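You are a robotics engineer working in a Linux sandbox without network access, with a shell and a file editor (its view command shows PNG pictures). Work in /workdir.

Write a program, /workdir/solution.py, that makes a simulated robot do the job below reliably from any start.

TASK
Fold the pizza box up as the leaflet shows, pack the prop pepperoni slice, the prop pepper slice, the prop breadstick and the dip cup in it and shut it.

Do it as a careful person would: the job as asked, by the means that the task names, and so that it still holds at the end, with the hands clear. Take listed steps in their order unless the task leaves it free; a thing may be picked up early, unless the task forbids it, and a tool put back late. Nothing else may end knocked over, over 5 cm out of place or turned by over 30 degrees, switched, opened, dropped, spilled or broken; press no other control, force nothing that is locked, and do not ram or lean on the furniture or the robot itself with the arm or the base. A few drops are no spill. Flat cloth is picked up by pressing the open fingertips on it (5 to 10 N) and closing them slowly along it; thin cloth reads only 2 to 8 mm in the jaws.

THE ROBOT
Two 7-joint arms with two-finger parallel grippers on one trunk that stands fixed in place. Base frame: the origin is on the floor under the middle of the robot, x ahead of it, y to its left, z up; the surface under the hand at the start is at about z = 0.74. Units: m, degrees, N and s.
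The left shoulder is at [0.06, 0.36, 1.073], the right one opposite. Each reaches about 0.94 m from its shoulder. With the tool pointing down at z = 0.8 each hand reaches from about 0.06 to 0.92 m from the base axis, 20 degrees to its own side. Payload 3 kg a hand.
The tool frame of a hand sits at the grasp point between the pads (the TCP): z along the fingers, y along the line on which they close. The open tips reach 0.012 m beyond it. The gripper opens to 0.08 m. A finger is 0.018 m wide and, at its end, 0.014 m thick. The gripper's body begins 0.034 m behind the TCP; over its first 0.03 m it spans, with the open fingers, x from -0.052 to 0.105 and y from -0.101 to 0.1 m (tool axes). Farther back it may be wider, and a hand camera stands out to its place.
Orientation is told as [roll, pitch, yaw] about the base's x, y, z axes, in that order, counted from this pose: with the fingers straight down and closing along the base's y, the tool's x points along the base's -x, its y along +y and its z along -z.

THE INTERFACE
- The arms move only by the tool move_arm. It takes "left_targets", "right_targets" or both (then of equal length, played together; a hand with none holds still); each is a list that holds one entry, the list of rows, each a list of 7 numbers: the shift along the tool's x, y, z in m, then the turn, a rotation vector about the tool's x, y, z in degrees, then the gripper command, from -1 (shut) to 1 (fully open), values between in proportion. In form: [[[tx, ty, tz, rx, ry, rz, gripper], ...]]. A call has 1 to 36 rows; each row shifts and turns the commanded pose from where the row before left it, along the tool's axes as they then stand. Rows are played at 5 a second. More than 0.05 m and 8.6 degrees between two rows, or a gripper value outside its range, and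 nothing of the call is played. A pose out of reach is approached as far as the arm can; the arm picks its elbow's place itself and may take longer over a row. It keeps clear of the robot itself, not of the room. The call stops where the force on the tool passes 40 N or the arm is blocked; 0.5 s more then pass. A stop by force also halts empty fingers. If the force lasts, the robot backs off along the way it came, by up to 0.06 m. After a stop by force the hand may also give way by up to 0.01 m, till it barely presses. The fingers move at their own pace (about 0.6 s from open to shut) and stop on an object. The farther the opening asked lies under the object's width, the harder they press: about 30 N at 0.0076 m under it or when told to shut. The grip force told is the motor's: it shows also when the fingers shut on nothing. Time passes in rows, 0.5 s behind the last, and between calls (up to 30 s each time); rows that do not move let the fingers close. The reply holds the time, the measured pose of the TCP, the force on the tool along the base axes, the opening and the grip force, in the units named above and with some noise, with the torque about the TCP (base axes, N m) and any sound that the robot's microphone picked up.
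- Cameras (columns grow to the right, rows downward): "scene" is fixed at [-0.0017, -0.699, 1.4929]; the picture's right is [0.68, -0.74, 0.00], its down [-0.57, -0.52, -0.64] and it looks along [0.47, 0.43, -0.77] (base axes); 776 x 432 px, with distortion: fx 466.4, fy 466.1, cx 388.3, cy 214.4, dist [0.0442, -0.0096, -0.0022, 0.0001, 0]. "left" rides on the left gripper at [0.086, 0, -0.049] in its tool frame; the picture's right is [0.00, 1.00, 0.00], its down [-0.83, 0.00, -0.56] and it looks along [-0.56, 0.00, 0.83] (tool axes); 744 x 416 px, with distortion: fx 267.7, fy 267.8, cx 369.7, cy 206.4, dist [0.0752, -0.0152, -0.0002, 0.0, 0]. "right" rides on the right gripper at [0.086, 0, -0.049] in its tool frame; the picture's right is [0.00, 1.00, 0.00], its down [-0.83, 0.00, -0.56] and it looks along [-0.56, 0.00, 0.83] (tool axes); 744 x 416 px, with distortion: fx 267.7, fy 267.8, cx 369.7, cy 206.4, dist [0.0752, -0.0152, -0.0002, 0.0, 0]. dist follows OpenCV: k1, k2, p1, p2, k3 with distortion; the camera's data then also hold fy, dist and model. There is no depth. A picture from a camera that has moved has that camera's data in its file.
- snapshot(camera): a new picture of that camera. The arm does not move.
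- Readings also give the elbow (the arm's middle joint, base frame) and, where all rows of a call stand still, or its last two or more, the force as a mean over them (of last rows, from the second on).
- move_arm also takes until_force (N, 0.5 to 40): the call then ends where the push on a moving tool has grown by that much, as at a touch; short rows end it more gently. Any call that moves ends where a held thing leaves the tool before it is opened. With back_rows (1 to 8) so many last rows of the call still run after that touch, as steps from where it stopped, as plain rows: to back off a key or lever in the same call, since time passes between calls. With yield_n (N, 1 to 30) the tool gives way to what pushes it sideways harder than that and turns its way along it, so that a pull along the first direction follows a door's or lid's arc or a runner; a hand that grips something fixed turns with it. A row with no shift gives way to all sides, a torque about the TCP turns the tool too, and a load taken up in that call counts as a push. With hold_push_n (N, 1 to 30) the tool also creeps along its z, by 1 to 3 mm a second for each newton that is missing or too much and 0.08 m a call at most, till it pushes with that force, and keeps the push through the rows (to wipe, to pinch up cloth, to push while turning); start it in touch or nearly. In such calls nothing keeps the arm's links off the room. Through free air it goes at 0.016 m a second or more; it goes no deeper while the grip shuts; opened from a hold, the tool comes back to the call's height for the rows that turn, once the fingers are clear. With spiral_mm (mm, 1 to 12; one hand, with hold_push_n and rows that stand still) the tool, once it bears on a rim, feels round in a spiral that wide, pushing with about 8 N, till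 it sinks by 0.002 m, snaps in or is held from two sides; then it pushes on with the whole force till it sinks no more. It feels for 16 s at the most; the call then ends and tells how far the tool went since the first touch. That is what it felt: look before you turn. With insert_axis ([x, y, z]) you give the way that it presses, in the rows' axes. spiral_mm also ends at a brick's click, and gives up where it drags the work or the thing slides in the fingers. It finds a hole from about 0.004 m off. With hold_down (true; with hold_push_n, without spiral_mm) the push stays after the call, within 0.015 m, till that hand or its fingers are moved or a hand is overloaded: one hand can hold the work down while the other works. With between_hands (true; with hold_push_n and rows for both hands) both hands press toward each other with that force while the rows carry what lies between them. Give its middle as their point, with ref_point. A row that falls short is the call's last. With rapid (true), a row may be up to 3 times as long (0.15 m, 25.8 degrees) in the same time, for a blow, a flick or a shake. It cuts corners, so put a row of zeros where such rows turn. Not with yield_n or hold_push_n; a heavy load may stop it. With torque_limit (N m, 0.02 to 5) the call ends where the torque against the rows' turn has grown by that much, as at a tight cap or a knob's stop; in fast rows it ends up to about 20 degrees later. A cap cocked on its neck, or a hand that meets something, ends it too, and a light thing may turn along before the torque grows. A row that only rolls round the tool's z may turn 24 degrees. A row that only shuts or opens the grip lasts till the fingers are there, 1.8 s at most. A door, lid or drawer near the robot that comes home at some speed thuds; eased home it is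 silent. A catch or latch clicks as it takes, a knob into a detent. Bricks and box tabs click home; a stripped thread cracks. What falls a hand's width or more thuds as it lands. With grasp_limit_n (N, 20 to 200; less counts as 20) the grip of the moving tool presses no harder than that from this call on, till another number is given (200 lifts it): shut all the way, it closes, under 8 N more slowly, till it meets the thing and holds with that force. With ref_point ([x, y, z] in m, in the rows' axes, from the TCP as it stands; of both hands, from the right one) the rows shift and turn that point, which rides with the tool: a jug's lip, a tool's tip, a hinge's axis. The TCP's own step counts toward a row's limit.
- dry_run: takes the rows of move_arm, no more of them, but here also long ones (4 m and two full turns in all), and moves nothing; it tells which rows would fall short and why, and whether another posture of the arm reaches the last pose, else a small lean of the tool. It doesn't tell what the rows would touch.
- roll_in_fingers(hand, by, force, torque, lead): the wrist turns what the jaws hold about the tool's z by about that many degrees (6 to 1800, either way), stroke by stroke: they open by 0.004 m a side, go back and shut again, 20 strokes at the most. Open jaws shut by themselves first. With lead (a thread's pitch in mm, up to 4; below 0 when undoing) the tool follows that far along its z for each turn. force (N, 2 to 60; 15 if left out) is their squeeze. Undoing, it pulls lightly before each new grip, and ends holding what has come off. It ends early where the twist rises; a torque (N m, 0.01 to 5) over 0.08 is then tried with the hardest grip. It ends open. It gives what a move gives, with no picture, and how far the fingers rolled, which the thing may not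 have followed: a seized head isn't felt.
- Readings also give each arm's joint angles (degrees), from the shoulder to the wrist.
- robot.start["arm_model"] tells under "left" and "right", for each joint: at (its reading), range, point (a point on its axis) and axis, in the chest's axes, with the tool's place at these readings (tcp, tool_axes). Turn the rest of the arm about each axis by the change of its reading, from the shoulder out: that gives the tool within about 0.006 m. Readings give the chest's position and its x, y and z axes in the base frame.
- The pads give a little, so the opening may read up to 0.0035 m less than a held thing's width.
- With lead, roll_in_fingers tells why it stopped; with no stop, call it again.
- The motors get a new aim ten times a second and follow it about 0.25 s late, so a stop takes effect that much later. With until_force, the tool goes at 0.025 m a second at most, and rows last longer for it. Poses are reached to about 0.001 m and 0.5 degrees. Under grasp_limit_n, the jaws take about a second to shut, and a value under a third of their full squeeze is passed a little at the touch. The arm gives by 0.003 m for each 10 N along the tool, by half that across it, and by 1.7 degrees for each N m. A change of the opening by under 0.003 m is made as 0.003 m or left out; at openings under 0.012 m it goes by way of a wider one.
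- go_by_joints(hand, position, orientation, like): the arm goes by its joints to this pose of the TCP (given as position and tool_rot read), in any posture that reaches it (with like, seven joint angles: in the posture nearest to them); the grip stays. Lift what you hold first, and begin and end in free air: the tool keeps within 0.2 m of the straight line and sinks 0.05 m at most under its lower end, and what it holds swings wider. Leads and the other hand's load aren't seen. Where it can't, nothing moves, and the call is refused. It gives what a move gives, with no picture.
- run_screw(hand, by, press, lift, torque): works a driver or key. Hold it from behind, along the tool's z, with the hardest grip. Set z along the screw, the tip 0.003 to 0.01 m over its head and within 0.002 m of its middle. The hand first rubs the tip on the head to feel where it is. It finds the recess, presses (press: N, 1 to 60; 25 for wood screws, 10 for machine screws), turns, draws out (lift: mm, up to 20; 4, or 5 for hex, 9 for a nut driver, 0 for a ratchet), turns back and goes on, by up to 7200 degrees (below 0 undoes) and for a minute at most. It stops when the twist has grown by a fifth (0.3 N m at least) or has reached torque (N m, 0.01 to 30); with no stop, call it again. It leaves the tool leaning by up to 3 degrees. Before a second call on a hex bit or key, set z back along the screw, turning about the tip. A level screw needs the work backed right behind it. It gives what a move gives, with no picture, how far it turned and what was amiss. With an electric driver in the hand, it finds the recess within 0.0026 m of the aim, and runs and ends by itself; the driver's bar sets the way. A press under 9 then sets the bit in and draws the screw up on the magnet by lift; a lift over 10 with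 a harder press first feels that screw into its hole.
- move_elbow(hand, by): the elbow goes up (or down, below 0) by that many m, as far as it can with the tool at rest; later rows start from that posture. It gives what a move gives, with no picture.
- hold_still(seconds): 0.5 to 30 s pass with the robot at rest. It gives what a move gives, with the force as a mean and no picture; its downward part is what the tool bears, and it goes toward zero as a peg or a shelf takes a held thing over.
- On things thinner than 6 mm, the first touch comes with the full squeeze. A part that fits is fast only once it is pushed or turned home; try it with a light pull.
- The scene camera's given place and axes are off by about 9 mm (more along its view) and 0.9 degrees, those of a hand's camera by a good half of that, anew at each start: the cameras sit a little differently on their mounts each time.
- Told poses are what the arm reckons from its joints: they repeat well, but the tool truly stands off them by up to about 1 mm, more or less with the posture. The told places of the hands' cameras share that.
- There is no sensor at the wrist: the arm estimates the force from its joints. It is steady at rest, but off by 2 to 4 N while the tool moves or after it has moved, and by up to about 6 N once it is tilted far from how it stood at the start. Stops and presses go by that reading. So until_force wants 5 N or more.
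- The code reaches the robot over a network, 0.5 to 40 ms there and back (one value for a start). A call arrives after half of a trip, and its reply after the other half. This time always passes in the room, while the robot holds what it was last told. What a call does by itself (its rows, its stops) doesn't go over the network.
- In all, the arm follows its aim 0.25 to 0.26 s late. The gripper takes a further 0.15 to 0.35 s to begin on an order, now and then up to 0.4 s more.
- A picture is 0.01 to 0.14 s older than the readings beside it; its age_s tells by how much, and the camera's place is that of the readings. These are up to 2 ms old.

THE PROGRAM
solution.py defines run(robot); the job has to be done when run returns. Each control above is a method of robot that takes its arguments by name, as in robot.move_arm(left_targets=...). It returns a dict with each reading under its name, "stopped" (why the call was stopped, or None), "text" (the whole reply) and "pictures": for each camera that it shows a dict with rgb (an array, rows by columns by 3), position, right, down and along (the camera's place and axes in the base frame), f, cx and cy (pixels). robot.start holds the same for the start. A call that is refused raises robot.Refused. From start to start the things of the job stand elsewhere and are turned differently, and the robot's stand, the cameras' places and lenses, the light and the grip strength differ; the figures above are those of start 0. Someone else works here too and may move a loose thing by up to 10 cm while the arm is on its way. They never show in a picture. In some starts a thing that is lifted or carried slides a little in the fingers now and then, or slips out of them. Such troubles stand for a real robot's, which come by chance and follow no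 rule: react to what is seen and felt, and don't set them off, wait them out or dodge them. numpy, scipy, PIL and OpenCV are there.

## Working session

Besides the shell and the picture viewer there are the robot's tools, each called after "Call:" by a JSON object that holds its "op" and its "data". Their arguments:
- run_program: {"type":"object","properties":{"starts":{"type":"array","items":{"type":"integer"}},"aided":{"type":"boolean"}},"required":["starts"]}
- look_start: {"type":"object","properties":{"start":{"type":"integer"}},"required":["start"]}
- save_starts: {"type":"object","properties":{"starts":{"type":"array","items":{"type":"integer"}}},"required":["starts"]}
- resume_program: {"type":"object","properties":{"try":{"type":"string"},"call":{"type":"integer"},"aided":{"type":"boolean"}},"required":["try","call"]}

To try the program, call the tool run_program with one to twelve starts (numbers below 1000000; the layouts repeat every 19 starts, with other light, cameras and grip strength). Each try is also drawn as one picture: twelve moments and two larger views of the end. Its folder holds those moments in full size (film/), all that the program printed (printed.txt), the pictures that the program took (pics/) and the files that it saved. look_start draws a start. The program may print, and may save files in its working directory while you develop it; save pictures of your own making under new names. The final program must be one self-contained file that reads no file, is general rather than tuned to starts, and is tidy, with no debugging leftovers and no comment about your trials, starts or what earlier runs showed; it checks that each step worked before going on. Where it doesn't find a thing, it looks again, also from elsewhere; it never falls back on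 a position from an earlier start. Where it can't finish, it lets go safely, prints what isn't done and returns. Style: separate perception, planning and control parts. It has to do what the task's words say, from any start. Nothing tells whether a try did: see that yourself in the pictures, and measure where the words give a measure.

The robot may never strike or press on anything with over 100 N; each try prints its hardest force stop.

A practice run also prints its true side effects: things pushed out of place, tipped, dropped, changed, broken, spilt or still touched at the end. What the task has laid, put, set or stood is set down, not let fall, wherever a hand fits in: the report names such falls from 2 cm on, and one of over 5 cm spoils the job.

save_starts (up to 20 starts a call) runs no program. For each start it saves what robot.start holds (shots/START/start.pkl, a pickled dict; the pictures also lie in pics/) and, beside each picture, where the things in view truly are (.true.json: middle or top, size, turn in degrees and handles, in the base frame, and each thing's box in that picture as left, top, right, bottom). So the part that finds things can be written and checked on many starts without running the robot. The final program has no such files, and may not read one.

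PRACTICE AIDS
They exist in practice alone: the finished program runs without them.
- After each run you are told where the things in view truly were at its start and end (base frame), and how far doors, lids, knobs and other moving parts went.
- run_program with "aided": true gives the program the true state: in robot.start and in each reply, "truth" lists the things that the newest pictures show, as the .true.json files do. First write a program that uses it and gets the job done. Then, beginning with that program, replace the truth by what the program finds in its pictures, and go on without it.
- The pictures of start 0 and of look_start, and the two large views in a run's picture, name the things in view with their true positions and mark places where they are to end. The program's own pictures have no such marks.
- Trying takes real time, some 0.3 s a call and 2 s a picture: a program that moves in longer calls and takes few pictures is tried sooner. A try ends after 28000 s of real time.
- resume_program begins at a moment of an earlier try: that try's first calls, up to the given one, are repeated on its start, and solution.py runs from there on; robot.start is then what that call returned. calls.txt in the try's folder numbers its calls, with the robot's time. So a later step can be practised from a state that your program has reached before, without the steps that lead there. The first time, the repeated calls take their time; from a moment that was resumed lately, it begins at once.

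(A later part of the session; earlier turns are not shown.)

```bash
cd /workdir && cat dev/build.py; cat dev/hook.py 2>/dev/null | head -120; ls dev
```

```text
#!/usr/bin/env python
"""build.py final | build.py dev [stop=N] [resume=RUN:N] [patch=file]"""
import sys,glob,pickle,zlib,base64,os
src=''.join(open(f).read() for f in sorted(glob.glob('/workdir/src/*.py')))
if sys.argv[1]=='dev':
    o=dict(a.split('=') for a in sys.argv[2:])
    hook=open('/workdir/dev/hook.py').read(); res='None'
    if 'resume' in o:
        r,*k,n=o['resume'].split(':'); d=glob.glob(f'/workdir/runs/{r}_start{k[0] if k else "*"}')[0]
        st=pickle.load(open(f'{d}/state_{n}.pkl','rb')); st['table']=pickle.load(open(f'{d}/table.pkl','rb'))
        res=repr(base64.b64encode(zlib.compress(pickle.dumps(st))).decode()); print(os.path.basename(d),n,'step',st['step'])
    hook=hook.replace("pickle.load(open(RESUME,'rb'))","pickle.loads(__import__('zlib').decompress(__import__('base64').b64decode(RESUME)))")
    src+=hook+f"STOP={o.get('stop',99)}\nTRIES={o.get('tries',99)}\nFULL={o.get('full',1)}\n"+(open('/workdir/dev/'+o['patch']).read() if 'patch' in o else '')+f"\nRESUME={res}\n"
compile(src,'solution.py','exec'); open('/workdir/solution.py','w').write(src); print(src.count('\n'),'lines')


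# ---- development hook ----
import pickle, time, traceback, os
np.set_printoptions(precision=1, suppress=True, linewidth=200)
TN={'left side':'far wall','right side':'near wall','left front ear':'far front ear','right front ear':'near front ear','left back ear':'far back ear','right back ear':'near back ear','front wall':'front wall','wall top':'wall top','inner wall':'inner wall','back wall':'back wall','lid':'lid','left lid wing':'far wing','right lid wing':'near wing','lid flap':'flap'}
AB=dict(zip(TN.values(),'FS NS FFE NFE FBE NBE Fr Top In Bk Lid FW NW Fl'.split()))
TP={'far wall':(91.5,0),'near wall':(-91.5,0),'front wall':(0,96.5),'back wall':(0,-96.5),'lid':(0,-147.5),'wall top':(0,147.7),'inner wall':(0,154.4),'flap':(0,-330),'far wing':(86.9,-239.5),'near wing':(-86.9,-239.5),
 'far back ear':(117.7,-93.2),'near back ear':(-117.7,-93.2),'far front ear':(117.7,93.2),'near front ear':(-117.7,93.2)}
class Spy:
    def __init__(s,r,n0=0):
        s.r=r; s.start=r.start; s.Refused=r.Refused; s.n=n0; s.th={}; s.ang=dict.fromkeys(CREASES,0.); s.log=[]; s.w={}; s.trace=[]; s.clock=0; s.told={}; s.aided='truth' in r.start
    def __getattr__(s,name):
        f=getattr(s.r,name)
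        def g(**kw):
            o=f(**kw); s.n+=1
            if name=='snapshot':
                for t in o.get('truth',[]):
                    s.th[t['name']]=t
                    if t['name'][10:] in TN and 'now' in t: s.ang[TN[t['name'][10:]]]=t['now']
                s.log.append((s.n,kw['camera'],o.get('truth'),dict(s.w)))
            else:
                s.clock=o.get('clock',s.clock); s.w={k:v for k,v in o.items() if k.startswith(('left_','right_'))}
                fr=[x for x in traceback.extract_stack()[:-1] if x.name not in ('touch','move','move_both','grip','wait','knead','<module>')][-1]
                n=s.n; ch=''
                if s.aided and FULL:
                    for t in s.r.dry_run(left_targets=[[[0.]*7]]).get('truth',[]):
                        k=TN.get(t['name'][10:])
                        if k and 'now' in t:
                            s.ang[k]=t['now']
                            if abs(t['now']-s.told.get(k,0))>1.5: s.told[k]=t['now']; ch+=f" {AB[k]}={t['now']:.0f}"
                        elif 'centre' in t and (t['name']=='pizza box' or not t['name'].startswith(('pizza','leaf'))):
                            c=np.array([*(np.array(t['centre'])*1000-TABLE_ORIGIN),t.get('yaw',0)]); k=t['name'].replace('prop ','')[:9]
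                            if np.abs(wrap(c-s.told.get(k,0*c))).max()>1.5: s.told[k]=c; ch+=f" {k}{np.int32(np.round(c))}"
                    s.n+=1
                s.trace.append(f"{n} {fr.name}:{fr.lineno} t={s.clock:.0f} "+' '.join(f"{h[0]} {np.array(o[h+'_position'])*1000-TABLE_ORIGIN} F{np.array(o[h+'_force'])} w{o[h+'_gripper_width']*1000:.1f}" for h in HANDS)+' J'+' '.join(str(np.int32(np.round(o[h+'_joint angles']))).replace('  ',' ').replace('  ',' ') for h in HANDS)+ch+' '+' | '.join(l for l in o['text'].split('\n') if l.strip() and not l.startswith(('left_','right_','clock','chest','right joints','left joints','stops so far')))[:200])
            return o
        return g
    def true_box(s):
        b0=Box(0,0,0,s.ang); fr=b0.frames(); a=[];b=[]
        for n,t in s.th.items():
            k=TN.get(n[10:])
            if n=='pizza box': a.append((0,0)); b.append(t['centre'][:2])
            elif k and 'pivot' in t: R,o=fr[PANELS[k].parent]; a.append((R@[*TP[k],1.4]+o)[:2]); b.append(t['pivot'][:2])
        if len(a)<3: return None
        a=np.array(a,float); b=np.array(b)*1000; a0=a-a.mean(0); b0=b-b.mean(0)
        y=np.degrees(np.arctan2((a0[:,0]*b0[:,1]-a0[:,1]*b0[:,0]).sum(),(a0*b0).sum()))
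        return Box(*(b.mean(0)-turn(Z,y)[:2,:2]@a.mean(0)),y,s.ang)
def note(line): open('looks.txt','a').write(line+'\n')
def run(robot):
    st=pickle.load(open(RESUME,'rb')) if RESUME else None
    spy=Spy(robot,st['n'] if st else 0); t0=time.time()
    if st: spy.start=spy.hold_still(seconds=0.5); spy.ang=st['ang']
    job=Job(spy); cur=[0]; shown={}; shares=[]
    if st:
        job.arms.mounts[:]=st['mounts']; job.box=Box(*st['pose'],st['angles']); job.table=Table.__new__(Table); job.table.__dict__.update(st['table']); job.table.grid=Grid((550,-100),800,4.0)
        job.hands.table=job.table; job.places=working_places(job.table); job.props={k:Prop(*p) for k,p in st['props'].items()}; job.packed=set(st['packed']); job.props.update({k:Prop(*p,CARD) for k,p in st['packed'].items()} if isinstance(st['packed'],dict) else {}); job.arms.clicks=st['clicks']
        shown.update(job.box.angles)
    def save():
        tb={k:(np.float16(v) if k.startswith('from') else v) for k,v in job.table.__dict__.items() if k!='grid'}
        if not os.path.exists('table.pkl'): pickle.dump(tb,open('table.pkl','wb'))
        pickle.dump(dict(n=spy.n,ang=spy.ang,mounts=job.arms.mounts,pose=job.box.pose,angles=job.box.angles,props={k:tuple(p) for k,p in job.props.items()},packed=set(job.packed),clicks=job.arms.clicks,step=cur[0]),open(f'state_{spy.n}.pkl','wb'))
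    def report(tag):
        tb=spy.true_box(); b=job.box
        ch=[c for c in CREASES if abs(b.angles[c]-shown.get(c,0))>8 or (tb and abs(b.angles[c]-tb.angles[c])>12)]; shown.update({c:b.angles[c] for c in ch})
        line=f"#{spy.n} t{spy.clock:.0f} {tag} q{shares[-1] if shares else 0:.2f} {b.pose}"+(f" err{b.pose-tb.pose} " if tb else ' ')+' '.join(f"{AB[c]}={b.angles[c]:.0f}"+(f"/{tb.angles[c]:.0f}" if tb else '') for c in ch)
        note(line)
        save()
    look,est=job.look,job.estimate
    def estimate(*a):
        r=est(*a); shares.append(r[1]); return r
    def look2(*c,**k):
        spy.th={}; look(*c,**k); report('')
    job.look,job.estimate=look2,estimate
    park=job.park
    def park2(kind,grasp):
        prop=job.props[kind]; park(kind,grasp); note(f'  park {kind[:9]} {prop.pose}->{job.props[kind].pose[:2]}'+('' if grasp.upright else f' {grasp.hand} lean w{grasp.width}'))
    job.park=park2
    bo=job.hands.back_off
    def bo2():
        note('   SETBACK '+spy.trace[-1][:400]); bo()
    job.hands.back_off=bo2
    ach=job.achieve
    job.achieve=lambda what,is_done,action,creases=(),tries=4: ach(what,is_done,action,creases,min(tries,TRIES) if creases else tries)
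    pi=job.put_in; job.put_in=lambda k: None if k in job.packed else pi(k)
    PATCH(job,spy)
    steps=job.steps()
    try:
        for i,(name,step) in enumerate(steps):
            if st and i<st['step']: continue
            cur[0]=i; step(); cur[0]=i+1
            if i<2: report(name[:4]+f' mounts {job.arms.mounts.ravel()}'*(i==1)+f' places {job.places[0][0]}'*(i==0))
            else: save()
            if i==STOP: break
        else: print('ALL DONE')
    except (Setback,Unfinished) as e:
        print('STOPPED',name,':',e); job.hands.back_off()
    except SystemExit: pass
    except Exception: print(traceback.format_exc()[-1200:])
    print(f'clicks {job.arms.clicks} cpu {time.process_time():.0f} real {time.time()-t0:.0f}s')
    open('trace.txt','w').write('\n'.join(spy.trace)); pickle.dump(spy.log,open('truth.pkl','wb'))
def PATCH(job,spy): pass
base.py
build.py
e1.py
e10.py
e11.py
e12.py
e2.py
e3.py
e4.py
e5.py
e6.py
e7.py
e8.py
e9.py
e_sides.py
ed.py
f.sh
final_099.py
final_100.py
final_103.py
final_104.py
fold.py
gap.py
geo.py
hook.py
kin.py
lay.py
layouts.pkl
lint.py
mos.py
ov.py
p_data.py
p_dry.py
p_far.py
p_far2.py
p_firm.py
p_k.py
p_lock.py
p_probe.py
p_repinch.py
p_snap.py
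p_t.py
p_tumble.py
packed.py
push_all.py
push_sim.py
show.py
src_100
st.py
t1.py
t105.py
t113.py
t2.py
t3.py
t4.py
t_18.py
t_any.py
t_block.py
t_disc.py
t_far.py
t_far0.py
t_fetch.py
t_inbox.py
t_park.py
t_park2.py
t_push.py
t_ring.py
t_tumble.py
tab.py
tabs.py
tools.py
tr.py
```

```bash
cd /workdir && python dev/build.py dev full=0
```

```text
2154 lines
```

Call:
{"op": "run_program", "data": {"starts": [154,155], "aided": true}}

```text
start 154: the program ran to its end; ended at 977 s after 525 calls; force stops 0; side effects: none; picture: runs/106_start154/film.png
truly, at the start (base frame, m): pizza box middle [0.619, -0.096, 0.741], turned 175.0 degrees; prop pepperoni slice middle [0.863, 0.255, 0.751], turned -178.0 degrees; pizza box inside top [0.619, -0.098, 0.743], turned 175.0 degrees; prop pepper slice middle [0.635, 0.196, 0.751], turned -89.0 degrees; prop breadstick middle [0.702, 0.346, 0.751], turned 120.0 degrees; dip cup middle [0.475, 0.231, 0.753], turned 51.0 degrees; pizza box back wall middle [0.609, -0.218, 0.741], turned to -0.0 degrees (shut 90.0, open 0.0); pizza box left back ear middle [0.726, -0.227, 0.741], turned to 0.0 degrees (shut 90.0, open 0.0); pizza box left side middle [0.736, -0.105, 0.741], turned to 0.0 degrees (shut 90.0, open 0.0); pizza box right back ear middle [0.493, -0.208, 0.741], turned to 0.0 degrees (shut 90.0, open 0.0); pizza box right side middle [0.502, -0.086, 0.741], turned to 0.0 degrees (shut 90.0, open 0.0); pizza box lid middle [0.6, -0.334, 0.741], turned to 0.0 degrees (shut 90.0, open 0.0); pizza box left lid wing middle [0.706, -0.346, 0.741], turned to 0.0 degrees (shut 90.0, open 0.0); pizza box front wall middle [0.629, 0.026, 0.741], turned to -0.0 degrees (shut 90.0, open 0.0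); pizza box right lid wing middle [0.493, -0.329, 0.741], turned to 0.0 degrees (shut 90.0, open 0.0); pizza box left front ear middle [0.745, 0.017, 0.741], turned to -0.0 degrees (shut 90.0, open 0.0)
truly, at the end (base frame, m): pizza box wall top middle [0.488, 0.186, 0.793], turned to 85.5 degrees (shut 90.0, open 0.0); pizza box right front ear middle [0.426, 0.184, 0.767], turned to 89.6 degrees (shut 90.0, open 0.0); pizza box front wall middle [0.488, 0.189, 0.767], turned to 89.5 degrees (shut 90.0, open 0.0); pizza box inner wall middle [0.488, 0.182, 0.768], turned to 93.7 degrees (shut 90.0, open 0.0); pizza box lid flap middle [0.488, 0.178, 0.765], turned to 87.5 degrees (shut 90.0, open 0.0); pizza box lid middle [0.49, 0.087, 0.789], turned to 92.6 degrees (shut 90.0, open 0.0); pizza box right lid wing middle [0.405, 0.087, 0.769], turned to 94.5 degrees (shut 90.0, open 0.0); pizza box right side middle [0.399, 0.09, 0.767], turned to 89.6 degrees (shut 90.0, open 0.0); pizza box left side middle [0.582, 0.095, 0.767], turned to 89.5 degrees (shut 90.0, open 0.0); pizza box right back ear middle [0.43, -0.003, 0.767], turned to 89.6 degrees (shut 90.0, open 0.0); pizza box back wall middle [0.493, -0.005, 0.767], turned to 89.4 degrees (shut 90.0, open 0.0)
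truly, parts that move: pizza box back wall turns from 90 (shut) to 0 (open) degrees: -0 at the start, -0.6 to 90.5 on the way, 89.4 at the end; pizza box left back ear turns from 90 (shut) to 0 (open) degrees: 0 at the start, -27.9 to 149 on the way, 89.6 at the end; pizza box left side turns from 90 (shut) to 0 (open) degrees: 0 at the start, -0.1 to 146.4 on the way, 89.5 at the end; pizza box right back ear turns from 90 (shut) to 0 (open) degrees: 0 at the start, -17.4 to 149.4 on the way, 89.6 at the end; pizza box right side turns from 90 (shut) to 0 (open) degrees: 0 at the start, 0 to 142.4 on the way, 89.6 at the end; pizza box lid turns from 90 (shut) to 0 (open) degrees: 0 at the start, -1.6 to 92.6 on the way, 92.6 at the end; pizza box left lid wing turns from 90 (shut) to 0 (open) degrees: 0 at the start, 0 to 156.6 on the way, 93.2 at the end; pizza box front wall turns from 90 (shut) to 0 (open) degrees: -0 at the start, -0 to 91.2 on the way, 89.5 at the end
clear the props away: stopped in row 6 (left hand): the held thing left the tool; the commanded pose is now the measured one
pack the breadstick: stopped in row 12 (left hand): the held thing left the tool; the commanded pose is now the measured one
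ALL DONE
clicks 2 cpu 49 real 1402s

start 155: the program ran to its end; ended at 934 s after 494 calls; force stops 0; side effects: none; picture: runs/106_start155/film.png
truly, at the start (base frame, m): pizza box middle [0.643, -0.117, 0.741], turned 150.0 degrees; prop pepperoni slice middle [0.478, 0.217, 0.751], turned 111.0 degrees; pizza box inside top [0.643, -0.119, 0.743], turned 150.0 degrees; prop pepper slice middle [0.646, 0.308, 0.751], turned 128.0 degrees; prop breadstick middle [0.779, 0.35, 0.751], turned -109.0 degrees; dip cup middle [0.541, 0.36, 0.753], turned -30.0 degrees; pizza box right side middle [0.542, -0.058, 0.741], turned to 0.0 degrees (shut 90.0, open 0.0); pizza box right back ear middle [0.481, -0.164, 0.741], turned to 0.0 degrees (shut 90.0, open 0.0); pizza box back wall middle [0.582, -0.223, 0.741], turned to -0.0 degrees (shut 90.0, open 0.0); pizza box right front ear middle [0.604, 0.048, 0.741], turned to -0.0 degrees (shut 90.0, open 0.0); pizza box right lid wing middle [0.429, -0.273, 0.741], turned to 0.0 degrees (shut 90.0, open 0.0); pizza box front wall middle [0.705, -0.011, 0.741], turned to -0.0 degrees (shut 90.0, open 0.0); pizza box lid middle [0.523, -0.324, 0.741], turned to 0.0 degrees (shut 90.0, open 0.0); pizza box wall top middle [0.719, 0.013, 0.741], turned to -0.0 degrees (shut 90.0, open 0.0); pizza box left side middle [0.745, -0.176, 0.741], turned to 0.0 degrees (shut 90.0, open 0.0); pizza box left back ear middle [0.683, -0.281, 0.741], turned to 0.0 degrees (shut 90.0, open 0.0)
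truly, at the end (base frame, m): pizza box wall top middle [0.486, 0.179, 0.793], turned to 84.1 degrees (shut 90.0, open 0.0); pizza box right front ear middle [0.424, 0.177, 0.767], turned to 89.6 degrees (shut 90.0, open 0.0); pizza box front wall middle [0.486, 0.183, 0.767], turned to 89.5 degrees (shut 90.0, open 0.0); pizza box inner wall middle [0.486, 0.176, 0.768], turned to 95.0 degrees (shut 90.0, open 0.0); pizza box lid flap middle [0.486, 0.171, 0.765], turned to 86.1 degrees (shut 90.0, open 0.0); pizza box lid middle [0.49, 0.079, 0.789], turned to 93.8 degrees (shut 90.0, open 0.0); pizza box right side middle [0.398, 0.082, 0.767], turned to 89.7 degrees (shut 90.0, open 0.0); pizza box right lid wing middle [0.404, 0.079, 0.769], turned to 94.6 degrees (shut 90.0, open 0.0); pizza box left side middle [0.581, 0.089, 0.767], turned to 89.6 degrees (shut 90.0, open 0.0); pizza box right back ear middle [0.43, -0.01, 0.767], turned to 89.5 degrees (shut 90.0, open 0.0); pizza box back wall middle [0.493, -0.011, 0.767], turned to 88.3 degrees (shut 90.0, open 0.0)
truly, parts that move: pizza box right side turns from 90 (shut) to 0 (open) degrees: 0 at the start, 0 to 142.9 on the way, 89.7 at the end; pizza box right back ear turns from 90 (shut) to 0 (open) degrees: 0 at the start, -18.8 to 148.6 on the way, 89.5 at the end; pizza box back wall turns from 90 (shut) to 0 (open) degrees: -0 at the start, -0.5 to 90.5 on the way, 88.3 at the end; pizza box right front ear turns from 90 (shut) to 0 (open) degrees: -0 at the start, -18.8 to 148.6 on the way, 89.6 at the end; pizza box right lid wing turns from 90 (shut) to 0 (open) degrees: 0 at the start, -0.1 to 159 on the way, 94.6 at the end; pizza box front wall turns from 90 (shut) to 0 (open) degrees: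 -0 at the start, -0 to 91.2 on the way, 89.5 at the end; pizza box lid turns from 90 (shut) to 0 (open) degrees: 0 at the start, -1.6 to 93.9 on the way, 93.8 at the end; pizza box wall top turns from 90 (shut) to 0 (open) degrees: -0 at the start, -0 to 97.8 on the way, 84.1 at the end
ALL DONE
clicks 2 cpu 49 real 1336s
```

```bash
cd /workdir && cp dev/final_104.py solution.py && cat > dev/align.py <<'E'
import sys,difflib,re
def load(d):
    L=[l.split() for l in open(f'runs/{d}/calls.txt')]
    t=[0]+[float(l[1]) for l in L]
    return [(l[3],t[i+1]-t[i],t[i+1]) for i,l in enumerate(L)]
a,b=load(sys.argv[1]),load(sys.argv[2])
tr={int(l.split()[0]):l.split()[1] for l in open(f'runs/{sys.argv[2]}/trace.txt') if l[0].isdigit()}
import numpy as np
n,m=len(a),len(b); C=np.zeros((n+1,m+1)); C[:,0]=np.arange(n+1); C[0]=np.arange(m+1)
cost=lambda x,y: 3 if x[0]!=y[0] else min(1.5,abs(x[1]-y[1])/1.0)
for i in range(n):
    for j in range(m): C[i+1,j+1]=min(C[i,j]+cost(a[i],b[j]),C[i,j+1]+1,C[i+1,j]+1)
i,j=n,m; out=[]
while i or j:
    if i and j and abs(C[i,j]-C[i-1,j-1]-cost(a[i-1],b[j-1]))<1e-9:
        if cost(a[i-1],b[j-1])>0.65: out.append(f'~ {i} {a[i-1][0]} {a[i-1][1]:.1f} t{a[i-1][2]:.0f} vs {b[j-1][1]:.1f} {tr.get(j)}')
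        i-=1;j-=1
    elif i and abs(C[i,j]-C[i-1,j]-1)<1e-9: out.append(f'+ {i} {a[i-1][0]} {a[i-1][1]:.1f} t{a[i-1][2]:.0f} after {tr.get(j)}'); i-=1
    else: out.append(f'- ({j}) {tr.get(j,"snap")}'); j-=1
print('\n'.join(o for o in out[::-1] if o[0]!='-'))
E
python dev/align.py 105_start154 106_start154; echo; python dev/align.py 105_start155 106_start155; python - <<'E'
import re
for s in (154,155):
    rows=[]
    for l in open(f'/workdir/runs/106_start{s}/trace.txt'):
        F=re.findall(r'F\[([^\]]*)\]',l)
        if F:
            m=max(sum(float(x)**2 for x in f.split())**.5 for f in F)
            if m>22: print(s,l.split()[0],l.split()[1],round(m))
E
```

```text
+ 20 snapshot 0.0 t25 after go:1321
+ 21 snapshot 0.1 t25 after go:1321
+ 22 move_arm 2.7 t28 after go:1321
+ 23 snapshot 0.1 t28 after go:1321
+ 24 move_arm 1.7 t30 after go:1321
+ 26 move_arm 1.9 t32 after None
+ 27 move_arm 1.2 t33 after None
+ 28 move_arm 1.7 t34 after None
+ 29 move_arm 0.7 t35 after None
+ 30 move_arm 1.0 t36 after None
+ 31 move_arm 2.4 t39 after None
+ 33 snapshot 0.0 t39 after None
+ 35 snapshot 0.1 t42 after go_above:1625
+ 36 move_arm 1.6 t44 after go_above:1625
~ 54 move_arm 3.7 t72 vs 1.8 carry:1649
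~ 60 move_arm 2.9 t82 vs 2.1 go:1321
+ 63 move_arm 3.6 t86 after None
~ 70 move_arm 4.1 t98 vs 3.3 carry:1649
+ 72 move_arm 0.7 t100 after carry:1647
+ 74 move_arm 3.7 t106 after set_down:1664
+ 75 snapshot 0.0 t106 after set_down:1664
+ 76 snapshot 0.0 t106 after set_down:1664
~ 79 move_arm 1.9 t111 vs 3.0 go:1321
~ 89 move_arm 2.9 t127 vs 4.1 push:1402
~ 91 move_arm 1.5 t130 vs 0.7 go:1320
+ 94 go_by_joints 1.3 t136 after go:1321
+ 129 go_by_joints 1.4 t176 after go:1321
+ 177 go_by_joints 1.7 t262 after go:1321
~ 205 move_arm 3.4 t321 vs 2.5 line_up:1336
~ 211 move_arm 2.6 t329 vs 1.9 fold_ears:1494
~ 216 move_arm 2.9 t349 vs 3.7 fold_ears:1499
~ 219 move_arm 1.9 t355 vs 2.7 fold_ears:1497
~ 224 move_arm 0.7 t372 vs 1.5 go:1320
~ 238 move_arm 2.7 t391 vs 1.9 fold_ears:1497
~ 242 move_arm 4.3 t411 vs 2.7 fold_ears:1494
~ 247 move_arm 3.0 t430 vs 3.7 fold_ears:1499
~ 249 move_arm 0.7 t432 vs 1.5 go:1320
~ 270 move_arm 2.6 t468 vs 1.3 fold_front:1522
~ 318 move_arm 2.2 t540 vs 1.5 hover:1350
~ 326 move_arm 1.5 t549 vs 0.7 pry:1441
~ 336 move_arm 2.1 t583 vs 1.3 lift:1290
~ 338 move_arm 1.5 t586 vs 0.7 go:1320
~ 347 move_arm 1.9 t602 vs 1.2 fold:1472
~ 366 move_arm 3.3 t650 vs 2.6 go:1320
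~ 367 move_arm 6.3 t656 vs 5.5 go:1321
~ 377 move_arm 2.3 t670 vs 3.1 fold:1475
~ 378 move_arm 1.7 t672 vs 2.5 fold:1476
~ 397 move_arm 1.5 t718 vs 2.3 hover:1350
~ 408 move_arm 1.3 t752 vs 2.0 lift:1290
~ 449 move_arm 6.0 t831 vs 6.7 go_above:1625
+ 464 go_by_joints 2.0 t859 after go:1321
~ 502 move_arm 2.1 t935 vs 2.8 go:1320
~ 503 move_arm 3.1 t938 vs 3.9 go:1321
~ 514 move_arm 3.1 t958 vs 3.8 go:1321

~ 39 move_arm 4.6 t56 vs 3.8 make_way:1343
~ 48 move_arm 1.5 t74 vs 0.7 go:1320
+ 92 go_by_joints 1.2 t125 after go:1321
~ 106 move_arm 2.1 t143 vs 2.9 hover:1350
~ 108 move_arm 1.2 t144 vs 1.9 fold:1472
~ 132 move_arm 2.2 t200 vs 2.9 hover:1350
~ 145 move_arm 2.9 t221 vs 2.1 pry:1456
~ 151 move_arm 0.8 t244 vs 1.5 go:1320
~ 152 move_arm 1.9 t246 vs 2.7 go:1320
~ 171 move_arm 1.9 t286 vs 2.7 fold_ears:1497
~ 173 move_arm 2.9 t299 vs 3.7 fold_ears:1499
~ 175 move_arm 0.7 t302 vs 1.5 go:1320
~ 182 move_arm 2.3 t312 vs 1.6 hover:1350
~ 188 move_arm 1.9 t320 vs 2.6 fold_ears:1497
~ 189 move_arm 2.7 t323 vs 2.0 fold_ears:1497
~ 201 move_arm 2.1 t364 vs 1.3 go:1320
~ 203 go_by_joints 5.7 t372 vs 5.0 swing:1267
~ 221 move_arm 1.3 t398 vs 2.1 fold_front:1522
~ 224 move_arm 1.8 t403 vs 1.1 fold_front:1522
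~ 262 move_arm 1.1 t459 vs 1.9 go:1320
+ 264 go_by_joints 1.4 t462 after go:1321
~ 339 move_arm 1.3 t628 vs 2.0 lift:1290
~ 340 move_arm 2.1 t630 vs 1.4 lift:1290
~ 343 move_arm 3.9 t637 vs 3.1 go:1321
+ 362 go_by_joints 1.9 t684 after go:1321
+ 369 move_arm 2.1 t696 after None
+ 370 move_arm 1.1 t697 after None
+ 372 move_arm 1.2 t700 after pick_up:1634
+ 373 move_arm 1.1 t701 after pick_up:1634
+ 374 move_arm 0.9 t702 after pick_up:1634
+ 375 move_arm 3.3 t705 after pick_up:1634
+ 376 snapshot 0.0 t705 after pick_up:1634
+ 377 snapshot 0.1 t705 after pick_up:1634
+ 378 move_arm 7.9 t713 after pick_up:1634
+ 379 snapshot 0.0 t713 after pick_up:1634
+ 380 move_arm 1.8 t715 after pick_up:1634
+ 381 snapshot 0.0 t715 after pick_up:1634
+ 382 move_arm 2.0 t717 after pick_up:1634
+ 427 go_by_joints 1.7 t803 after go:1321
~ 465 move_arm 2.8 t881 vs 2.1 go:1320
~ 466 move_arm 3.9 t885 vs 3.1 go:1321
~ 467 go_by_joints 1.7 t887 vs 2.4 swing:1267
154 142 pin:1432 26
154 143 pin:1434 24
154 144 pry:1441 24
154 145 pry:1443 24
154 146 pry:1449 24
154 147 pry:1452 23
154 148 pry:1454 23
154 149 pry:1455 23
154 150 pry:1456 23
154 151 fold:1481 23
154 152 fold:1482 23
154 153 fold:1483 23
154 165 pin:1432 25
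154 166 pin:1434 29
154 167 fold:1475 30
154 168 fold:1476 29
154 169 pry:1441 30
154 170 pry:1443 29
154 171 pry:1449 30
154 172 pry:1452 30
154 173 pry:1454 30
154 174 pry:1455 29
154 175 pry:1456 30
154 176 fold:1481 30
154 177 fold:1482 29
154 178 fold:1483 30
154 179 lift:1290 29
154 190 pin:1432 23
154 191 pin:1434 26
154 192 fold_ears:1494 26
154 193 fold_ears:1497 26
154 194 fold_ears:1497 25
154 195 fold_ears:1497 27
154 196 fold_ears:1498 26
154 197 fold_ears:1499 26
154 198 fold_ears:1494 26
154 199 fold_ears:1497 26
154 200 fold_ears:1497 26
154 201 fold_ears:1497 26
154 202 fold_ears:1498 26
154 203 fold_ears:1499 26
154 216 pin:1434 26
154 217 fold_ears:1494 27
154 218 fold_ears:1497 26
154 219 fold_ears:1497 27
154 220 fold_ears:1497 27
154 221 fold_ears:1498 26
154 222 fold_ears:1499 25
154 223 fold_ears:1494 27
154 224 fold_ears:1497 26
154 225 fold_ears:1497 26
154 226 fold_ears:1497 26
154 227 fold_ears:1498 26
154 228 fold_ears:1499 26
154 280 click_front:1557 26
154 281 click_front:1557 31
154 285 click_front:1564 22
154 314 pin:1434 30
154 315 pry:1441 30
154 316 pry:1443 30
154 317 pry:1449 30
154 318 pry:1452 31
154 319 pry:1454 30
154 320 pry:1455 31
154 321 pry:1456 30
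154 322 fold:1481 30
154 323 fold:1482 29
154 324 fold:1483 29
154 341 pin:1434 25
154 342 pry:1441 25
154 343 pry:1443 24
154 344 pry:1449 24
154 345 pry:1452 23
154 346 pry:1454 24
154 347 pry:1455 23
154 348 pry:1456 24
154 349 fold:1481 23
154 350 fold:1482 24
154 351 fold:1483 24
154 364 pin:1432 25
154 365 pin:1434 32
154 366 fold:1475 31
154 367 fold:1476 31
154 368 pry:1441 32
154 369 pry:1443 33
154 370 pry:1449 32
154 371 pry:1452 29
154 372 pry:1454 30
154 373 pry:1455 30
154 374 pry:1456 29
154 375 fold:1481 30
154 376 fold:1482 29
154 377 fold:1483 29
154 378 lift:1290 28
155 112 pin:1434 26
155 113 pry:1441 26
155 114 pry:1443 26
155 115 pry:1449 26
155 116 pry:1452 25
155 117 pry:1454 26
155 118 pry:1455 26
155 119 pry:1456 26
155 120 fold:1481 26
155 121 fold:1482 26
155 122 fold:1483 27
155 134 pin:1432 22
155 135 pin:1434 31
155 136 fold:1475 32
155 137 fold:1476 32
155 138 pry:1441 33
155 139 pry:1443 33
155 140 pry:1449 32
155 141 pry:1452 32
155 142 pry:1454 32
155 143 pry:1455 33
155 144 pry:1456 32
155 145 fold:1481 31
155 146 fold:1482 31
155 147 fold:1483 32
155 148 lift:1290 32
155 159 pin:1432 25
155 160 pin:1434 25
155 161 fold_ears:1494 25
155 162 fold_ears:1497 24
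155 163 fold_ears:1497 23
155 164 fold_ears:1497 25
155 165 fold_ears:1498 25
155 166 fold_ears:1499 25
155 167 fold_ears:1494 25
155 168 fold_ears:1497 25
155 169 fold_ears:1497 25
155 170 fold_ears:1497 25
155 171 fold_ears:1498 25
155 172 fold_ears:1499 24
155 184 pin:1432 23
155 185 pin:1434 25
155 186 fold_ears:1494 25
155 187 fold_ears:1497 25
155 188 fold_ears:1497 25
155 189 fold_ears:1497 25
155 190 fold_ears:1498 25
155 191 fold_ears:1499 24
155 192 fold_ears:1494 27
155 193 fold_ears:1497 25
155 194 fold_ears:1497 25
155 195 fold_ears:1497 25
155 196 fold_ears:1498 25
155 197 fold_ears:1499 25
155 241 click_front:1557 24
155 242 click_front:1557 23
155 246 click_front:1564 24
155 271 click_front:1557 27
155 272 click_front:1557 32
155 276 click_front:1564 23
155 303 pin:1432 22
155 304 pin:1434 31
155 305 pry:1441 31
155 306 pry:1443 31
155 307 pry:1449 31
155 308 pry:1452 32
155 309 pry:1454 31
155 310 pry:1455 32
155 311 pry:1456 31
155 312 fold:1481 31
155 313 fold:1482 30
155 314 fold:1483 31
155 330 pin:1432 22
155 331 pin:1434 26
155 332 pry:1441 26
155 333 pry:1443 26
155 334 pry:1449 25
155 335 pry:1452 24
155 336 pry:1454 24
155 337 pry:1455 25
155 338 pry:1456 25
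155 339 fold:1481 25
155 340 fold:1482 25
155 341 fold:1483 25
155 354 pin:1432 26
155 355 pin:1434 30
155 356 fold:1475 31
155 357 fold:1476 30
155 358 pry:1441 30
155 359 pry:1443 29
155 360 pry:1449 30
155 361 pry:1452 31
155 362 pry:1454 31
155 363 pry:1455 32
155 364 pry:1456 31
155 365 fold:1481 31
155 366 fold:1482 30
155 367 fold:1483 30
155 368 lift:1290 30
```

```bash
cd /workdir && grep -n "def go_above" src/d_control.py; sed -n '/def go_above/,$p' src/d_control.py; sed -n '/def approach/,/def shut/p' src/e_job.py; sed -n 15,45p runs/105_start154/calls.txt; sed -n 362,385p runs/105_start155/calls.txt
```

```text
462:    def go_above(self, grasp, box):
    def go_above(self, grasp, box):
        """Bring a hand over the box and round the leaflet to where its fingers point at a prop."""
        arms, hand, above = self.arms, grasp.hand, drawn_back(grasp.pose)
        self.make_way(hand, [above])
        way = [hovering(standoff(pose, self.table), overhead(box)) for pose in (arms.command[hand], above)]
        arms.move(hand, way + [above, above])

    def pick_up(self, prop, grasp, height):
        """Take a prop from above it and lift it so far."""
        arms, hand, pose = self.arms, grasp.hand, grasp.pose
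        arms.move(hand, [drawn_back(pose)] + [shifted(pose, (30 + 15 * prop.z) * Z)] * 2)
        if filled_share(arms.view(hand), prop) < 0.85:
            raise Setback('the prop is not where it was seen')
        arms.sync(hand)
        arms.move(hand, [pose], 6, until_force=9)
        self.holding[hand] = pose.opening
        if abs(arms.grip(hand, 0, 8, grasp_limit_n=GENTLE) - grasp.width + 2) > 6:
            raise Setback('the fingers did not close on the prop')
        del self.holding[hand]
        self.laden[hand] = grasp
        self.carry(hand, [shifted(pose, height * Z)._replace(opening=None)])

    def carry(self, hand, path, step=20):
        """Move with a prop; in short steps, only until it meets something."""
        arms = self.arms
        try:
            if step < 10:
                arms.touch(hand, path, step, 7)
            else:
                arms.move(hand, path, step, 6)
        finally:
            if arms.lost_load() or arms.measured(hand).opening < self.laden[hand].width - 10:
                self.holding[hand] = min(OPEN, self.laden.pop(hand).width + 6)
        if hand not in self.laden:
            raise Setback('the prop slipped out')

    def set_down(self, hand, pose, opening):
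        """Lower the held prop until it stands, and let go."""
        arms = self.arms
        arms.sync(hand)
        self.carry(hand, [shifted(pose, 6 * Z), shifted(pose, -0.7 * Z)], 5)
        if arms.measured(hand).position[2] > pose.position[2] + 12:
            raise Setback('the prop met something on its way down')
        del self.laden[hand]
        arms.grip(hand, opening, 5)
        arms.move(hand, [hovering(arms.command[hand], 70), hovering(arms.command[hand])], 25, grasp_limit_n=FIRM)
    def approach(self, kind):
        """Go above a prop, look at it from there and return its grasp."""
        for _ in range(4):
            place, grasp = self.props[kind].pose[:2], self.grasp_for(kind)
            if grasp is None:
                self.find_prop(kind)
                continue
            self.hands.go_above(grasp, self.box)
            if not self.notice([self.arms.view(grasp.hand)], kind, Grid(place, 260, 1.2)):
                self.find_prop(kind)
            elif np.linalg.norm(self.props[kind].pose[:2] - place) < 12:
                again = self.grasp_for(kind, [grasp.hand])
                if again:
                    if Rotation.from_matrix(grasp.pose.axes.T @ again.pose.axes).magnitude() > np.radians(32):
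                        self.hands.go_above(again, self.box)
                    return again
        raise Setback(f'no hand can get at the {kind}')

    def move_prop(self, grasp, goal, opening):
        prop, hand = self.props[goal.kind], grasp.hand
        pose = carried_to(grasp, prop, goal)
        height = 34 if max(self.box.angles.values()) < 10 else 64
        self.hands.pick_up(prop, grasp, height - prop.z)
        way = [standoff(self.arms.command[hand], self.table)]
        if self.box.holds(goal):
            way.append(before_lid(self.box, way[0]))
        self.hands.carry(hand, way + [shifted(pose, (height - goal.z) * Z)])
        self.hands.set_down(hand, pose, min(OPEN, opening))
        self.props[goal.kind] = goal
        self.in_sight.discard(goal.kind)

    def park(self, kind, grasp):
        room = working_room(self.box, self.places_ahead(), self.table.grid)
        goal = plan_parking(grasp, self.props[kind], self.box, self.others(kind), room, self.table)
        if goal is None:
            raise Unfinished(f'there is no room for the {kind}')
        self.move_prop(grasp, goal, grasp.width + 14)

    def in_the_way(self):
        """The props that lie in the working room."""
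        grid = self.table.grid
        room = grid.distance(working_room(self.box, self.places_ahead(), grid))
        return [kind for kind, prop in self.props.items()
                if kind not in self.packed and grid.look_up(room, prop.hull).min() < 4]

    def clear_room(self):
        def park_all(_):
            for kind in sorted(self.in_the_way(), key=lambda name: -self.props[name].pose[1]):
                self.park(kind, self.approach(kind))

        self.achieve('clear the props away', lambda: not self.in_the_way(), park_all, tries=5)

    def keep_place(self):
        """Clear the working room, and bring the box to its place if it is not there."""
        def is_there():
            return np.all(np.abs(self.box.pose - goal) < [14, 18, 4])

        def bring(_):
            self.clear_room()
            if self.stands('near wall'):
                self.hands.drag(self.box, 'front wall' if self.front_state() == 'rolled' else 'near wall', goal)
                self.box = self.box.moved_to(goal)
                return
            scene = self.box, goal, self.table, self.props.values()
            push = plan_push(*scene, failed) or plan_push(*scene)
            if push is None:
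                raise Unfinished('the blank cannot be pushed to where both hands reach it')
            failed.append((push.hand, push.spot))
            self.hands.push(push.hand, push.path, self.box)
            failed.pop()
            self.box = push.result

        goal, failed = self.places_ahead()[0], []
        self.clear_room()
        self.achieve('bring the box to its place', is_there, bring, tries=12)

    # --- The steps

    def lay_out(self):
        def measure(attempt):
            self.calibrate()
            measured.append(attempt)

        measured = []
        self.look()
        self.keep_place()
        self.achieve('measure the blank', lambda: measured, measure)

    def fetch_props(self):
        """Bring outlying props within easy reach while the blank is still flat."""
        def is_outlying(kind):
            return (kind not in fetched and self.grasp_for(kind)
                    and not plan_grasp(self.props[kind], self.box, [], self.table).upright)

        def fetch(_):
            for kind in filter(is_outlying, KINDS):
                self.park(kind, self.approach(kind))
                fetched.add(kind)

        fetched = set()
        self.achieve('fetch the props', lambda: not any(map(is_outlying, KINDS)), fetch, tries=5)

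    def fold(self, name):
        def action(attempt):
            self.keep_place()
            self.hands.fold(self.box, name, min(attempt, 2), 4 * attempt if self.box.angles[name] > 60 else 0)
            self.box = self.box.folded({name: KEPT_SHARE * FOLDS[name].peak})

        self.achieve(f'fold the {name}', lambda: self.stands(name), action, [name], tries=5)

    def fold_sides(self):
        self.fold('near wall')
        self.fold('far wall')

    def fold_ears(self):
        for end in ('front', 'back'):
            ears = [f'{side} {end} ear' for side in ('far', 'near')]

            def action(attempt):
                self.keep_place()
                self.hands.fold_ears(self.box, end, [ear for ear in ears if not self.stands(ear)], 5 * attempt)

            self.achieve(f'fold the {end} ears', lambda: all(map(self.stands, ears)), action, ears)

    def fold_front(self):
        def action(_):
            if self.front_state() != 'rolled':
                self.keep_place()
            self.hands.fold_front(self.box, self.front_state())
            self.box = self.box.folded(TRAY_LOCKED)
            presses.append(self.arms.clicks)
            if self.arms.clicks >= 2:
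                loose.clear()

        def is_locked():
            return not loose or (len(presses) >= 3 and self.front_state() == 'rolled')

        presses, loose = [], ['near wall', 'far wall', 'front wall']
        self.achieve('lock the front wall', is_locked, action, loose, tries=6)

    def fold_lid_rim(self):
        for name in ('flap', 'near wing', 'far wing'):
            self.fold(name)

    def lid_angle(self):
        return self.box.angles['back wall'] + self.box.angles['lid']

    def raise_lid(self):
        def action(_):
            self.keep_place()
            self.hands.raise_lid(self.box)
            self.box = self.box.folded({'back wall': 40, 'lid': 11})

        self.achieve('stand the lid up', lambda: self.lid_angle() > 40, action, ['back wall'])

    def pack(self):
        for kind in KINDS:
            self.put_in(kind)
            self.packed.add(kind)

    def put_in(self, kind):
        """Set a prop down in the tray. One that has fallen in is set down anew if a hand can get at it."""
        def is_in():
            return (kind in self.in_sight and self.box.holds(self.props[kind])
                    and ('laid' in progress or not self.grasp_for(kind)))

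        def action(_):
            grasp = self.approach(kind)
            if not grasp.upright:
                self.park(kind, grasp)
                return
            goal = plan_packing(grasp, self.props[kind], self.box, self.others(kind))
            if goal is None:
                raise Unfinished(f'there is no room in the tray for the {kind}')
            progress.add('taken')
            self.move_prop(grasp, goal, grasp.width + 6)
            progress.add('laid')
            self.notice([self.arms.view(grasp.hand)], kind, Grid(self.box.origin, 200, 1.2))

        progress = set()
        try:
            self.achieve(f'pack the {kind}', is_in, action, ['back wall'], tries=6)
        except Unseen:
            if not progress:
                raise
            self.doubts.append(f'the {kind} was taken to the tray and is off the table, but cannot be made out in it')

    def shut(self):
15 15.7 s snapshot
16 15.7 s snapshot
17 19.0 s move_arm
18 20.0 s move_arm
19 25.1 s move_arm
20 25.1 s snapshot
21 25.2 s snapshot
22 27.9 s move_arm
23 28.0 s snapshot
24 29.7 s move_arm
25 29.7 s snapshot
26 31.6 s move_arm
27 32.8 s move_arm
28 34.5 s move_arm
29 35.2 s move_arm
30 36.2 s move_arm
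31 38.6 s move_arm
32 38.7 s snapshot
33 38.7 s snapshot
34 41.8 s move_arm
35 41.9 s snapshot
36 43.5 s move_arm
37 43.5 s snapshot
38 45.0 s move_arm
39 45.0 s snapshot
40 46.7 s move_arm
41 49.3 s move_arm
42 50.4 s move_arm
43 52.3 s move_arm
44 54.7 s move_arm
45 56.6 s move_arm
362 683.7 s go_by_joints
363 683.7 s snapshot
364 683.8 s snapshot
365 691.6 s move_arm
366 691.6 s snapshot
367 693.5 s move_arm
368 693.5 s snapshot
369 695.6 s move_arm
370 696.7 s move_arm
371 698.4 s move_arm
372 699.6 s move_arm
373 700.7 s move_arm
374 701.6 s move_arm
375 704.9 s move_arm
376 704.9 s snapshot
377 705.0 s snapshot
378 712.9 s move_arm
379 712.9 s snapshot
380 714.7 s move_arm
381 714.7 s snapshot
382 716.7 s move_arm
383 719.2 s move_arm
384 720.5 s move_arm
385 724.2 s move_arm
```

```bash
cd /workdir && sed -n '/def pin/,/def raise_lid/p' src/d_control.py; cat > solution.py <<'E'
def run(robot):
    print([l for l in robot.start['text'].splitlines() if 'stop' in l or 'force' in l])
E
```

```text
    def pin(self, box, pin, against=np.zeros(3), force=27.0):
        """Press the card on the table, braced against a push that will come along against."""
        arms, hand, pose = self.arms, pin.hand, pin_pose(box, pin)
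        self.hover(hand, pose, box)
        arms.move(hand, [shifted(pose, 10 * Z)])
        arms.sync(hand)
        down = 0.3 * unit((SHOULDERS[hand] - pose.position) * [1, 1, 0]) - Z
        arms.move(hand, [shifted(pose, 3 * Z), pose] + [shifted(pose, 10 * down)] * 2, 4)
        pressed = shifted(pose, (10 + np.clip((force - arms.support(hand)) / 2, -3, 7)) * down)
        arms.move(hand, [pressed, shifted(pressed, -2.5 * box.axes @ against)], 1.3)
        if arms.support(hand) < force / 2:
            raise Setback('the card is not pinned')

    def pry(self, hand, crease, bite):
        """Feel for the table and the panel's edge, and lift the edge so that it stays off the table."""
        arms, edge = self.arms, crease.fold.height
        arms.move(hand, [crease.pad(edge + 8, 8)])
        arms.sync(hand)
        arms.move(hand, [crease.pad(edge + 6, z) for z in (3, 1, -1.2)])
        level = crease.pad_offset(arms.measured(hand), edge, 0)[1]
        if level > CARD + 0.4:
            raise Setback('the finger came down on the card')
        crease.move_by(0, level)
        for more in (0, 0.3, 0.8):
            arms.move(hand, [crease.pad(edge + s, -0.2) for s in (6, 4, 2, 1, 0, -1, -2, -3)])
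            crease.move_by(crease.pad_offset(arms.measured(hand), edge, 0)[0] + 0.2, 0)
            up, away = crease.prying(bite + more)
            arms.move(hand, up)
            if np.linalg.norm(arms.measured(hand).position - up[-1].position) > 3:
                arms.wait(3)
                arms.move(hand, away + [crease.back(edge + 12, 30)._replace(opening=None)])
                arms.grip(hand, 0)
                return
            arms.move(hand, away + [crease.pad(edge + 8, 4)])
        raise Setback('the edge slips off the finger')

    def fold(self, box, name, more_bite, more_bend):
        """Lift a panel off the table if it lies flat, and bend it far enough to stay up.

        The right wrist works under the left forearm, so it goes down first and comes up last.
        """
        arms, fold, crease = self.arms, FOLDS[name], Crease(box, name)
        hand, bite, angle = fold.hand, fold.bite + more_bite, box.angles[name]
        ready = crease.pad(fold.height + 8, 20) if angle < 12 else crease.back(fold.height + 12, 30)
        self.line_up(box, {hand: ready, fold.pin.hand: pin_pose(box, fold.pin)})
        if hand == 'right':
            self.hover(hand, ready, box)
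            arms.move(hand, [ready])
        self.pin(box, fold.pin, -crease.outward)
        if hand == 'left':
            arms.move(hand, [hovering(ready)])
            arms.move(hand, [ready], 20)
        self.pressing[hand] = 25 * box.axes @ crease.outward
        if angle < 12:
            self.pry(hand, crease, bite)
        over, away = crease.bending(np.clip(angle - 4, 8, 60), bite - 1.5, fold.peak + more_bend)
        arms.move(hand, over)
        arms.wait(CREASE_SET)
        arms.move(hand, away)
        del self.pressing[hand]
        for hand in HANDS:
            arms.lift(hand)

    def fold_ears(self, box, end, names, more_bend):
        """Sweep the ears of one end in, far enough to stay across the tray."""
        arms, (hand, pin), peak = self.arms, EAR_HANDS[end], EAR_PEAK + more_bend
        self.line_up(box, {hand: ear_pose(box, names[0], 0, 18), pin.hand: pin_pose(box, pin)})
        self.pin(box, pin, force=25)
        for name in names:
            arms.move(hand, [ear_pose(box, name, 0, 18, rise) for rise in (HOVER - 15, 15, 0)])
            arms.sync(hand)
            for angles in np.split(np.linspace(0, peak, 21), 3):
                arms.move(hand, [ear_pose(box, name, angle) for angle in angles])
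            arms.wait(CREASE_SET)
            arms.move(hand, [ear_pose(box, name, angle) for angle in np.linspace(peak, 80, 8)[1:]]
                      + [ear_pose(box, name, 80, 6, rise) for rise in (0, 0, HOVER - 15)])
        arms.lift(pin.hand)

    def fold_front(self, box, state):
        """Take the front wall on from its state (flat, curled or rolled) until its tabs are home."""
        arms = self.arms
        self.line_up(box, {'left': front_back(box, 115, HOVER, 0), 'right': wall_grip(box, 'near wall')})
        _, grip = self.take_wall(box, 'near wall')
        over, down = front_rolling(box)
        if state == 'flat':
            self.raise_front(box, grip)
        elif state == 'curled':
            path = front_righting(box)
            arms.move('left', path[:2])
            over = path[2:] + over[2:]
        else:
            over, down = [], [astride_front(box, 18, 32)]
            arms.move('left', [astride_front(box, z, 32) for z in (HOVER, 60)])
        for pose in over:
            arms.knead('left', pose, 1)
        self.holding['left'] = 32
        for pose in down:
            arms.knead('left', pose)
        self.pinch_front(box)
        self.click_front(box)
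        self.let_go('right')
        arms.lift('right')

    def raise_front(self, box, grip):
        """Tip the tray by the right hand's grip, get the left under the inner wall and stand the wall up."""
        arms = self.arms
        arms.move('right', [pitched(box, grip, -END_V, angle) for angle in (3, 6, 9, 11, 13)])
        arms.move('left', [front_back(box, v, z, 25) for v, z in ((235, 110), (222, 34), (187, 34))])
        arms.move('right', [pitched(box, grip, -END_V, angle) for angle in (11, 9, 7, 5, 3, 1.5, 0)])
        up, opening = front_raising(box)
        arms.move('left', up, 10)
        arms.move('left', opening)

    def pinch_front(self, box):
        """Squeeze the inner wall to the front wall, drawing it up so that its tabs clear the bottom."""
        arms = self.arms
        for _ in range(3):
            for z in (15, 18, 21, 24):
                arms.knead('left', astride_front(box, z, 0, 92.5))
                arms.wait(1.5)
                if z > 15 and arms.measured('left').opening < 11:
                    return
            for z, opening in ((24, 21), (15, 21), (15, 15)):
                arms.knead('left', front_pad(box, 98.5, z, 0, opening))
        raise Setback('the inner wall does not come to the front wall')

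    def click_front(self, box):
        """Slide down the pinched wall, which draws the tabs into their slots, and press its top."""
        arms = self.arms
        arms.grip('left', 0, grasp_limit_n=GENTLE)
        pinch, clicks = arms.command['left'], arms.clicks
        for depth in range(3, 22, 3):
            arms.move('left', [shifted(pinch, -depth * Z)] * 2, 1)
            if arms.clicks > clicks + 1 or arms.support('left') > 27:
                break
        arms.move('left', [shifted(arms.measured('left'), -Z)._replace(opening=None)])
        self.let_go('left')
        arms.move('left', [astride_front(box, 80)] + [astride_front(box, z, 0, 90) for z in (80, 80, 80, 60)])
        arms.sync('left')
        arms.move('left', [astride_front(box, 46, v=90)] * 2, 1.5)
        if arms.support('left') < 8:
            raise Setback('the front wall does not stand')
        arms.lift('left')

    def raise_lid(self, box):
```

Call:
{"op": "resume_program", "data": {"try": "105_start155", "call": 213}}

```text
start 155: the program ran to its end; ended at 388 s after 0 calls; force stops 1, the hardest at 40 N; side effects: pizza inner is still touched; pizza right side is still touched; picture: runs/107_start155/film.png
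truly, at the start (base frame, m): pizza box middle [0.643, -0.117, 0.741], turned 150.0 degrees; prop pepperoni slice middle [0.478, 0.217, 0.751], turned 111.0 degrees; pizza box inside top [0.643, -0.119, 0.743], turned 150.0 degrees; prop pepper slice middle [0.646, 0.308, 0.751], turned 128.0 degrees; prop breadstick middle [0.779, 0.35, 0.751], turned -109.0 degrees; dip cup middle [0.541, 0.36, 0.753], turned -30.0 degrees; pizza box right side middle [0.542, -0.058, 0.741], turned to 0.0 degrees (shut 90.0, open 0.0); pizza box right back ear middle [0.481, -0.164, 0.741], turned to 0.0 degrees (shut 90.0, open 0.0); pizza box back wall middle [0.582, -0.223, 0.741], turned to -0.0 degrees (shut 90.0, open 0.0); pizza box right front ear middle [0.604, 0.048, 0.741], turned to -0.0 degrees (shut 90.0, open 0.0); pizza box right lid wing middle [0.429, -0.273, 0.741], turned to 0.0 degrees (shut 90.0, open 0.0); pizza box front wall middle [0.705, -0.011, 0.741], turned to -0.0 degrees (shut 90.0, open 0.0); pizza box lid middle [0.523, -0.324, 0.741], turned to 0.0 degrees (shut 90.0, open 0.0); pizza box wall top middle [0.719, 0.013, 0.741], turned to -0.0 degrees (shut 90.0, open 0.0); pizza box left side middle [0.745, -0.176, 0.741], turned to 0.0 degrees (shut 90.0, open 0.0); pizza box left back ear middle [0.683, -0.281, 0.741], turned to 0.0 degrees (shut 90.0, open 0.0)
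truly, at the end (base frame, m): pizza box middle [0.502, -0.114, 0.742], turned 179.0 degrees; prop pepperoni slice middle [0.47, 0.281, 0.751], turned 171.0 degrees; pizza box inside top [0.502, -0.116, 0.743], turned 179.0 degrees; prop pepper slice middle [0.646, 0.308, 0.751], turned 128.0 degrees; prop breadstick middle [0.779, 0.35, 0.751], turned -109.0 degrees; dip cup middle [0.541, 0.36, 0.753], turned -30.0 degrees; pizza box inner wall middle [0.503, -0.018, 0.825], turned to 5.7 degrees (shut 90.0, open 0.0); pizza box wall top middle [0.503, -0.014, 0.796], turned to 6.6 degrees (shut 90.0, open 0.0); pizza box right back ear middle [0.438, -0.208, 0.767], turned to 87.5 degrees (shut 90.0, open 0.0); pizza box right side middle [0.411, -0.113, 0.767], turned to 90.0 degrees (shut 90.0, open 0.0); pizza box front wall middle [0.503, -0.016, 0.768], turned to 86.0 degrees (shut 90.0, open 0.0); pizza box right front ear middle [0.441, -0.02, 0.767], turned to 89.4 degrees (shut 90.0, open 0.0); pizza box left front ear middle [0.569, -0.021, 0.771], turned to 89.2 degrees (shut 90.0, open 0.0); pizza box back wall middle [0.501, -0.236, 0.741], turned to 0.2 degrees (shut 90.0, open 0.0); pizza box left back ear middle [0.568, -0.208, 0.771], turned to 88.8 degrees (shut 90.0, open 0.0); pizza box left side middle [0.597, -0.115, 0.767], turned to 82.4 degrees (shut 90.0, open 0.0)
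truly, parts that move: pizza box right side turns from 90 (shut) to 0 (open) degrees: 0 at the start, 0 to 143.6 on the way, 90 at the end; pizza box right back ear turns from 90 (shut) to 0 (open) degrees: 0 at the start, -20.7 to 148.1 on the way, 87.5 at the end; pizza box back wall turns from 90 (shut) to 0 (open) degrees: -0 at the start, -0.8 to 11.4 on the way, 0.2 at the end; pizza box right front ear turns from 90 (shut) to 0 (open) degrees: -0 at the start, -20.7 to 148.4 on the way, 89.4 at the end; pizza box right lid wing turns from 90 (shut) to 0 (open) degrees: 0 at the start, -0.1 to 0.3 on the way, 0.3 at the end; pizza box front wall turns from 90 (shut) to 0 (open) degrees: -0 at the start, -0 to 86 on the way, 86 at the end; pizza box lid turns from 90 (shut) to 0 (open) degrees: 0 at the start, -0.1 to 0.1 on the way, 0 at the end; pizza box wall top turns from 90 (shut) to 0 (open) degrees: -0 at the start, -0 to 8.1 on the way, 6.6 at the end
['left_force: [-1.2, 1.5, 2.2]', 'left_finger_force: 17.0', 'right_force: [0.0, -1.5, 0.1]', 'right_finger_force: 21.6', 'stops so far: 1, the hardest at 40 N']
```

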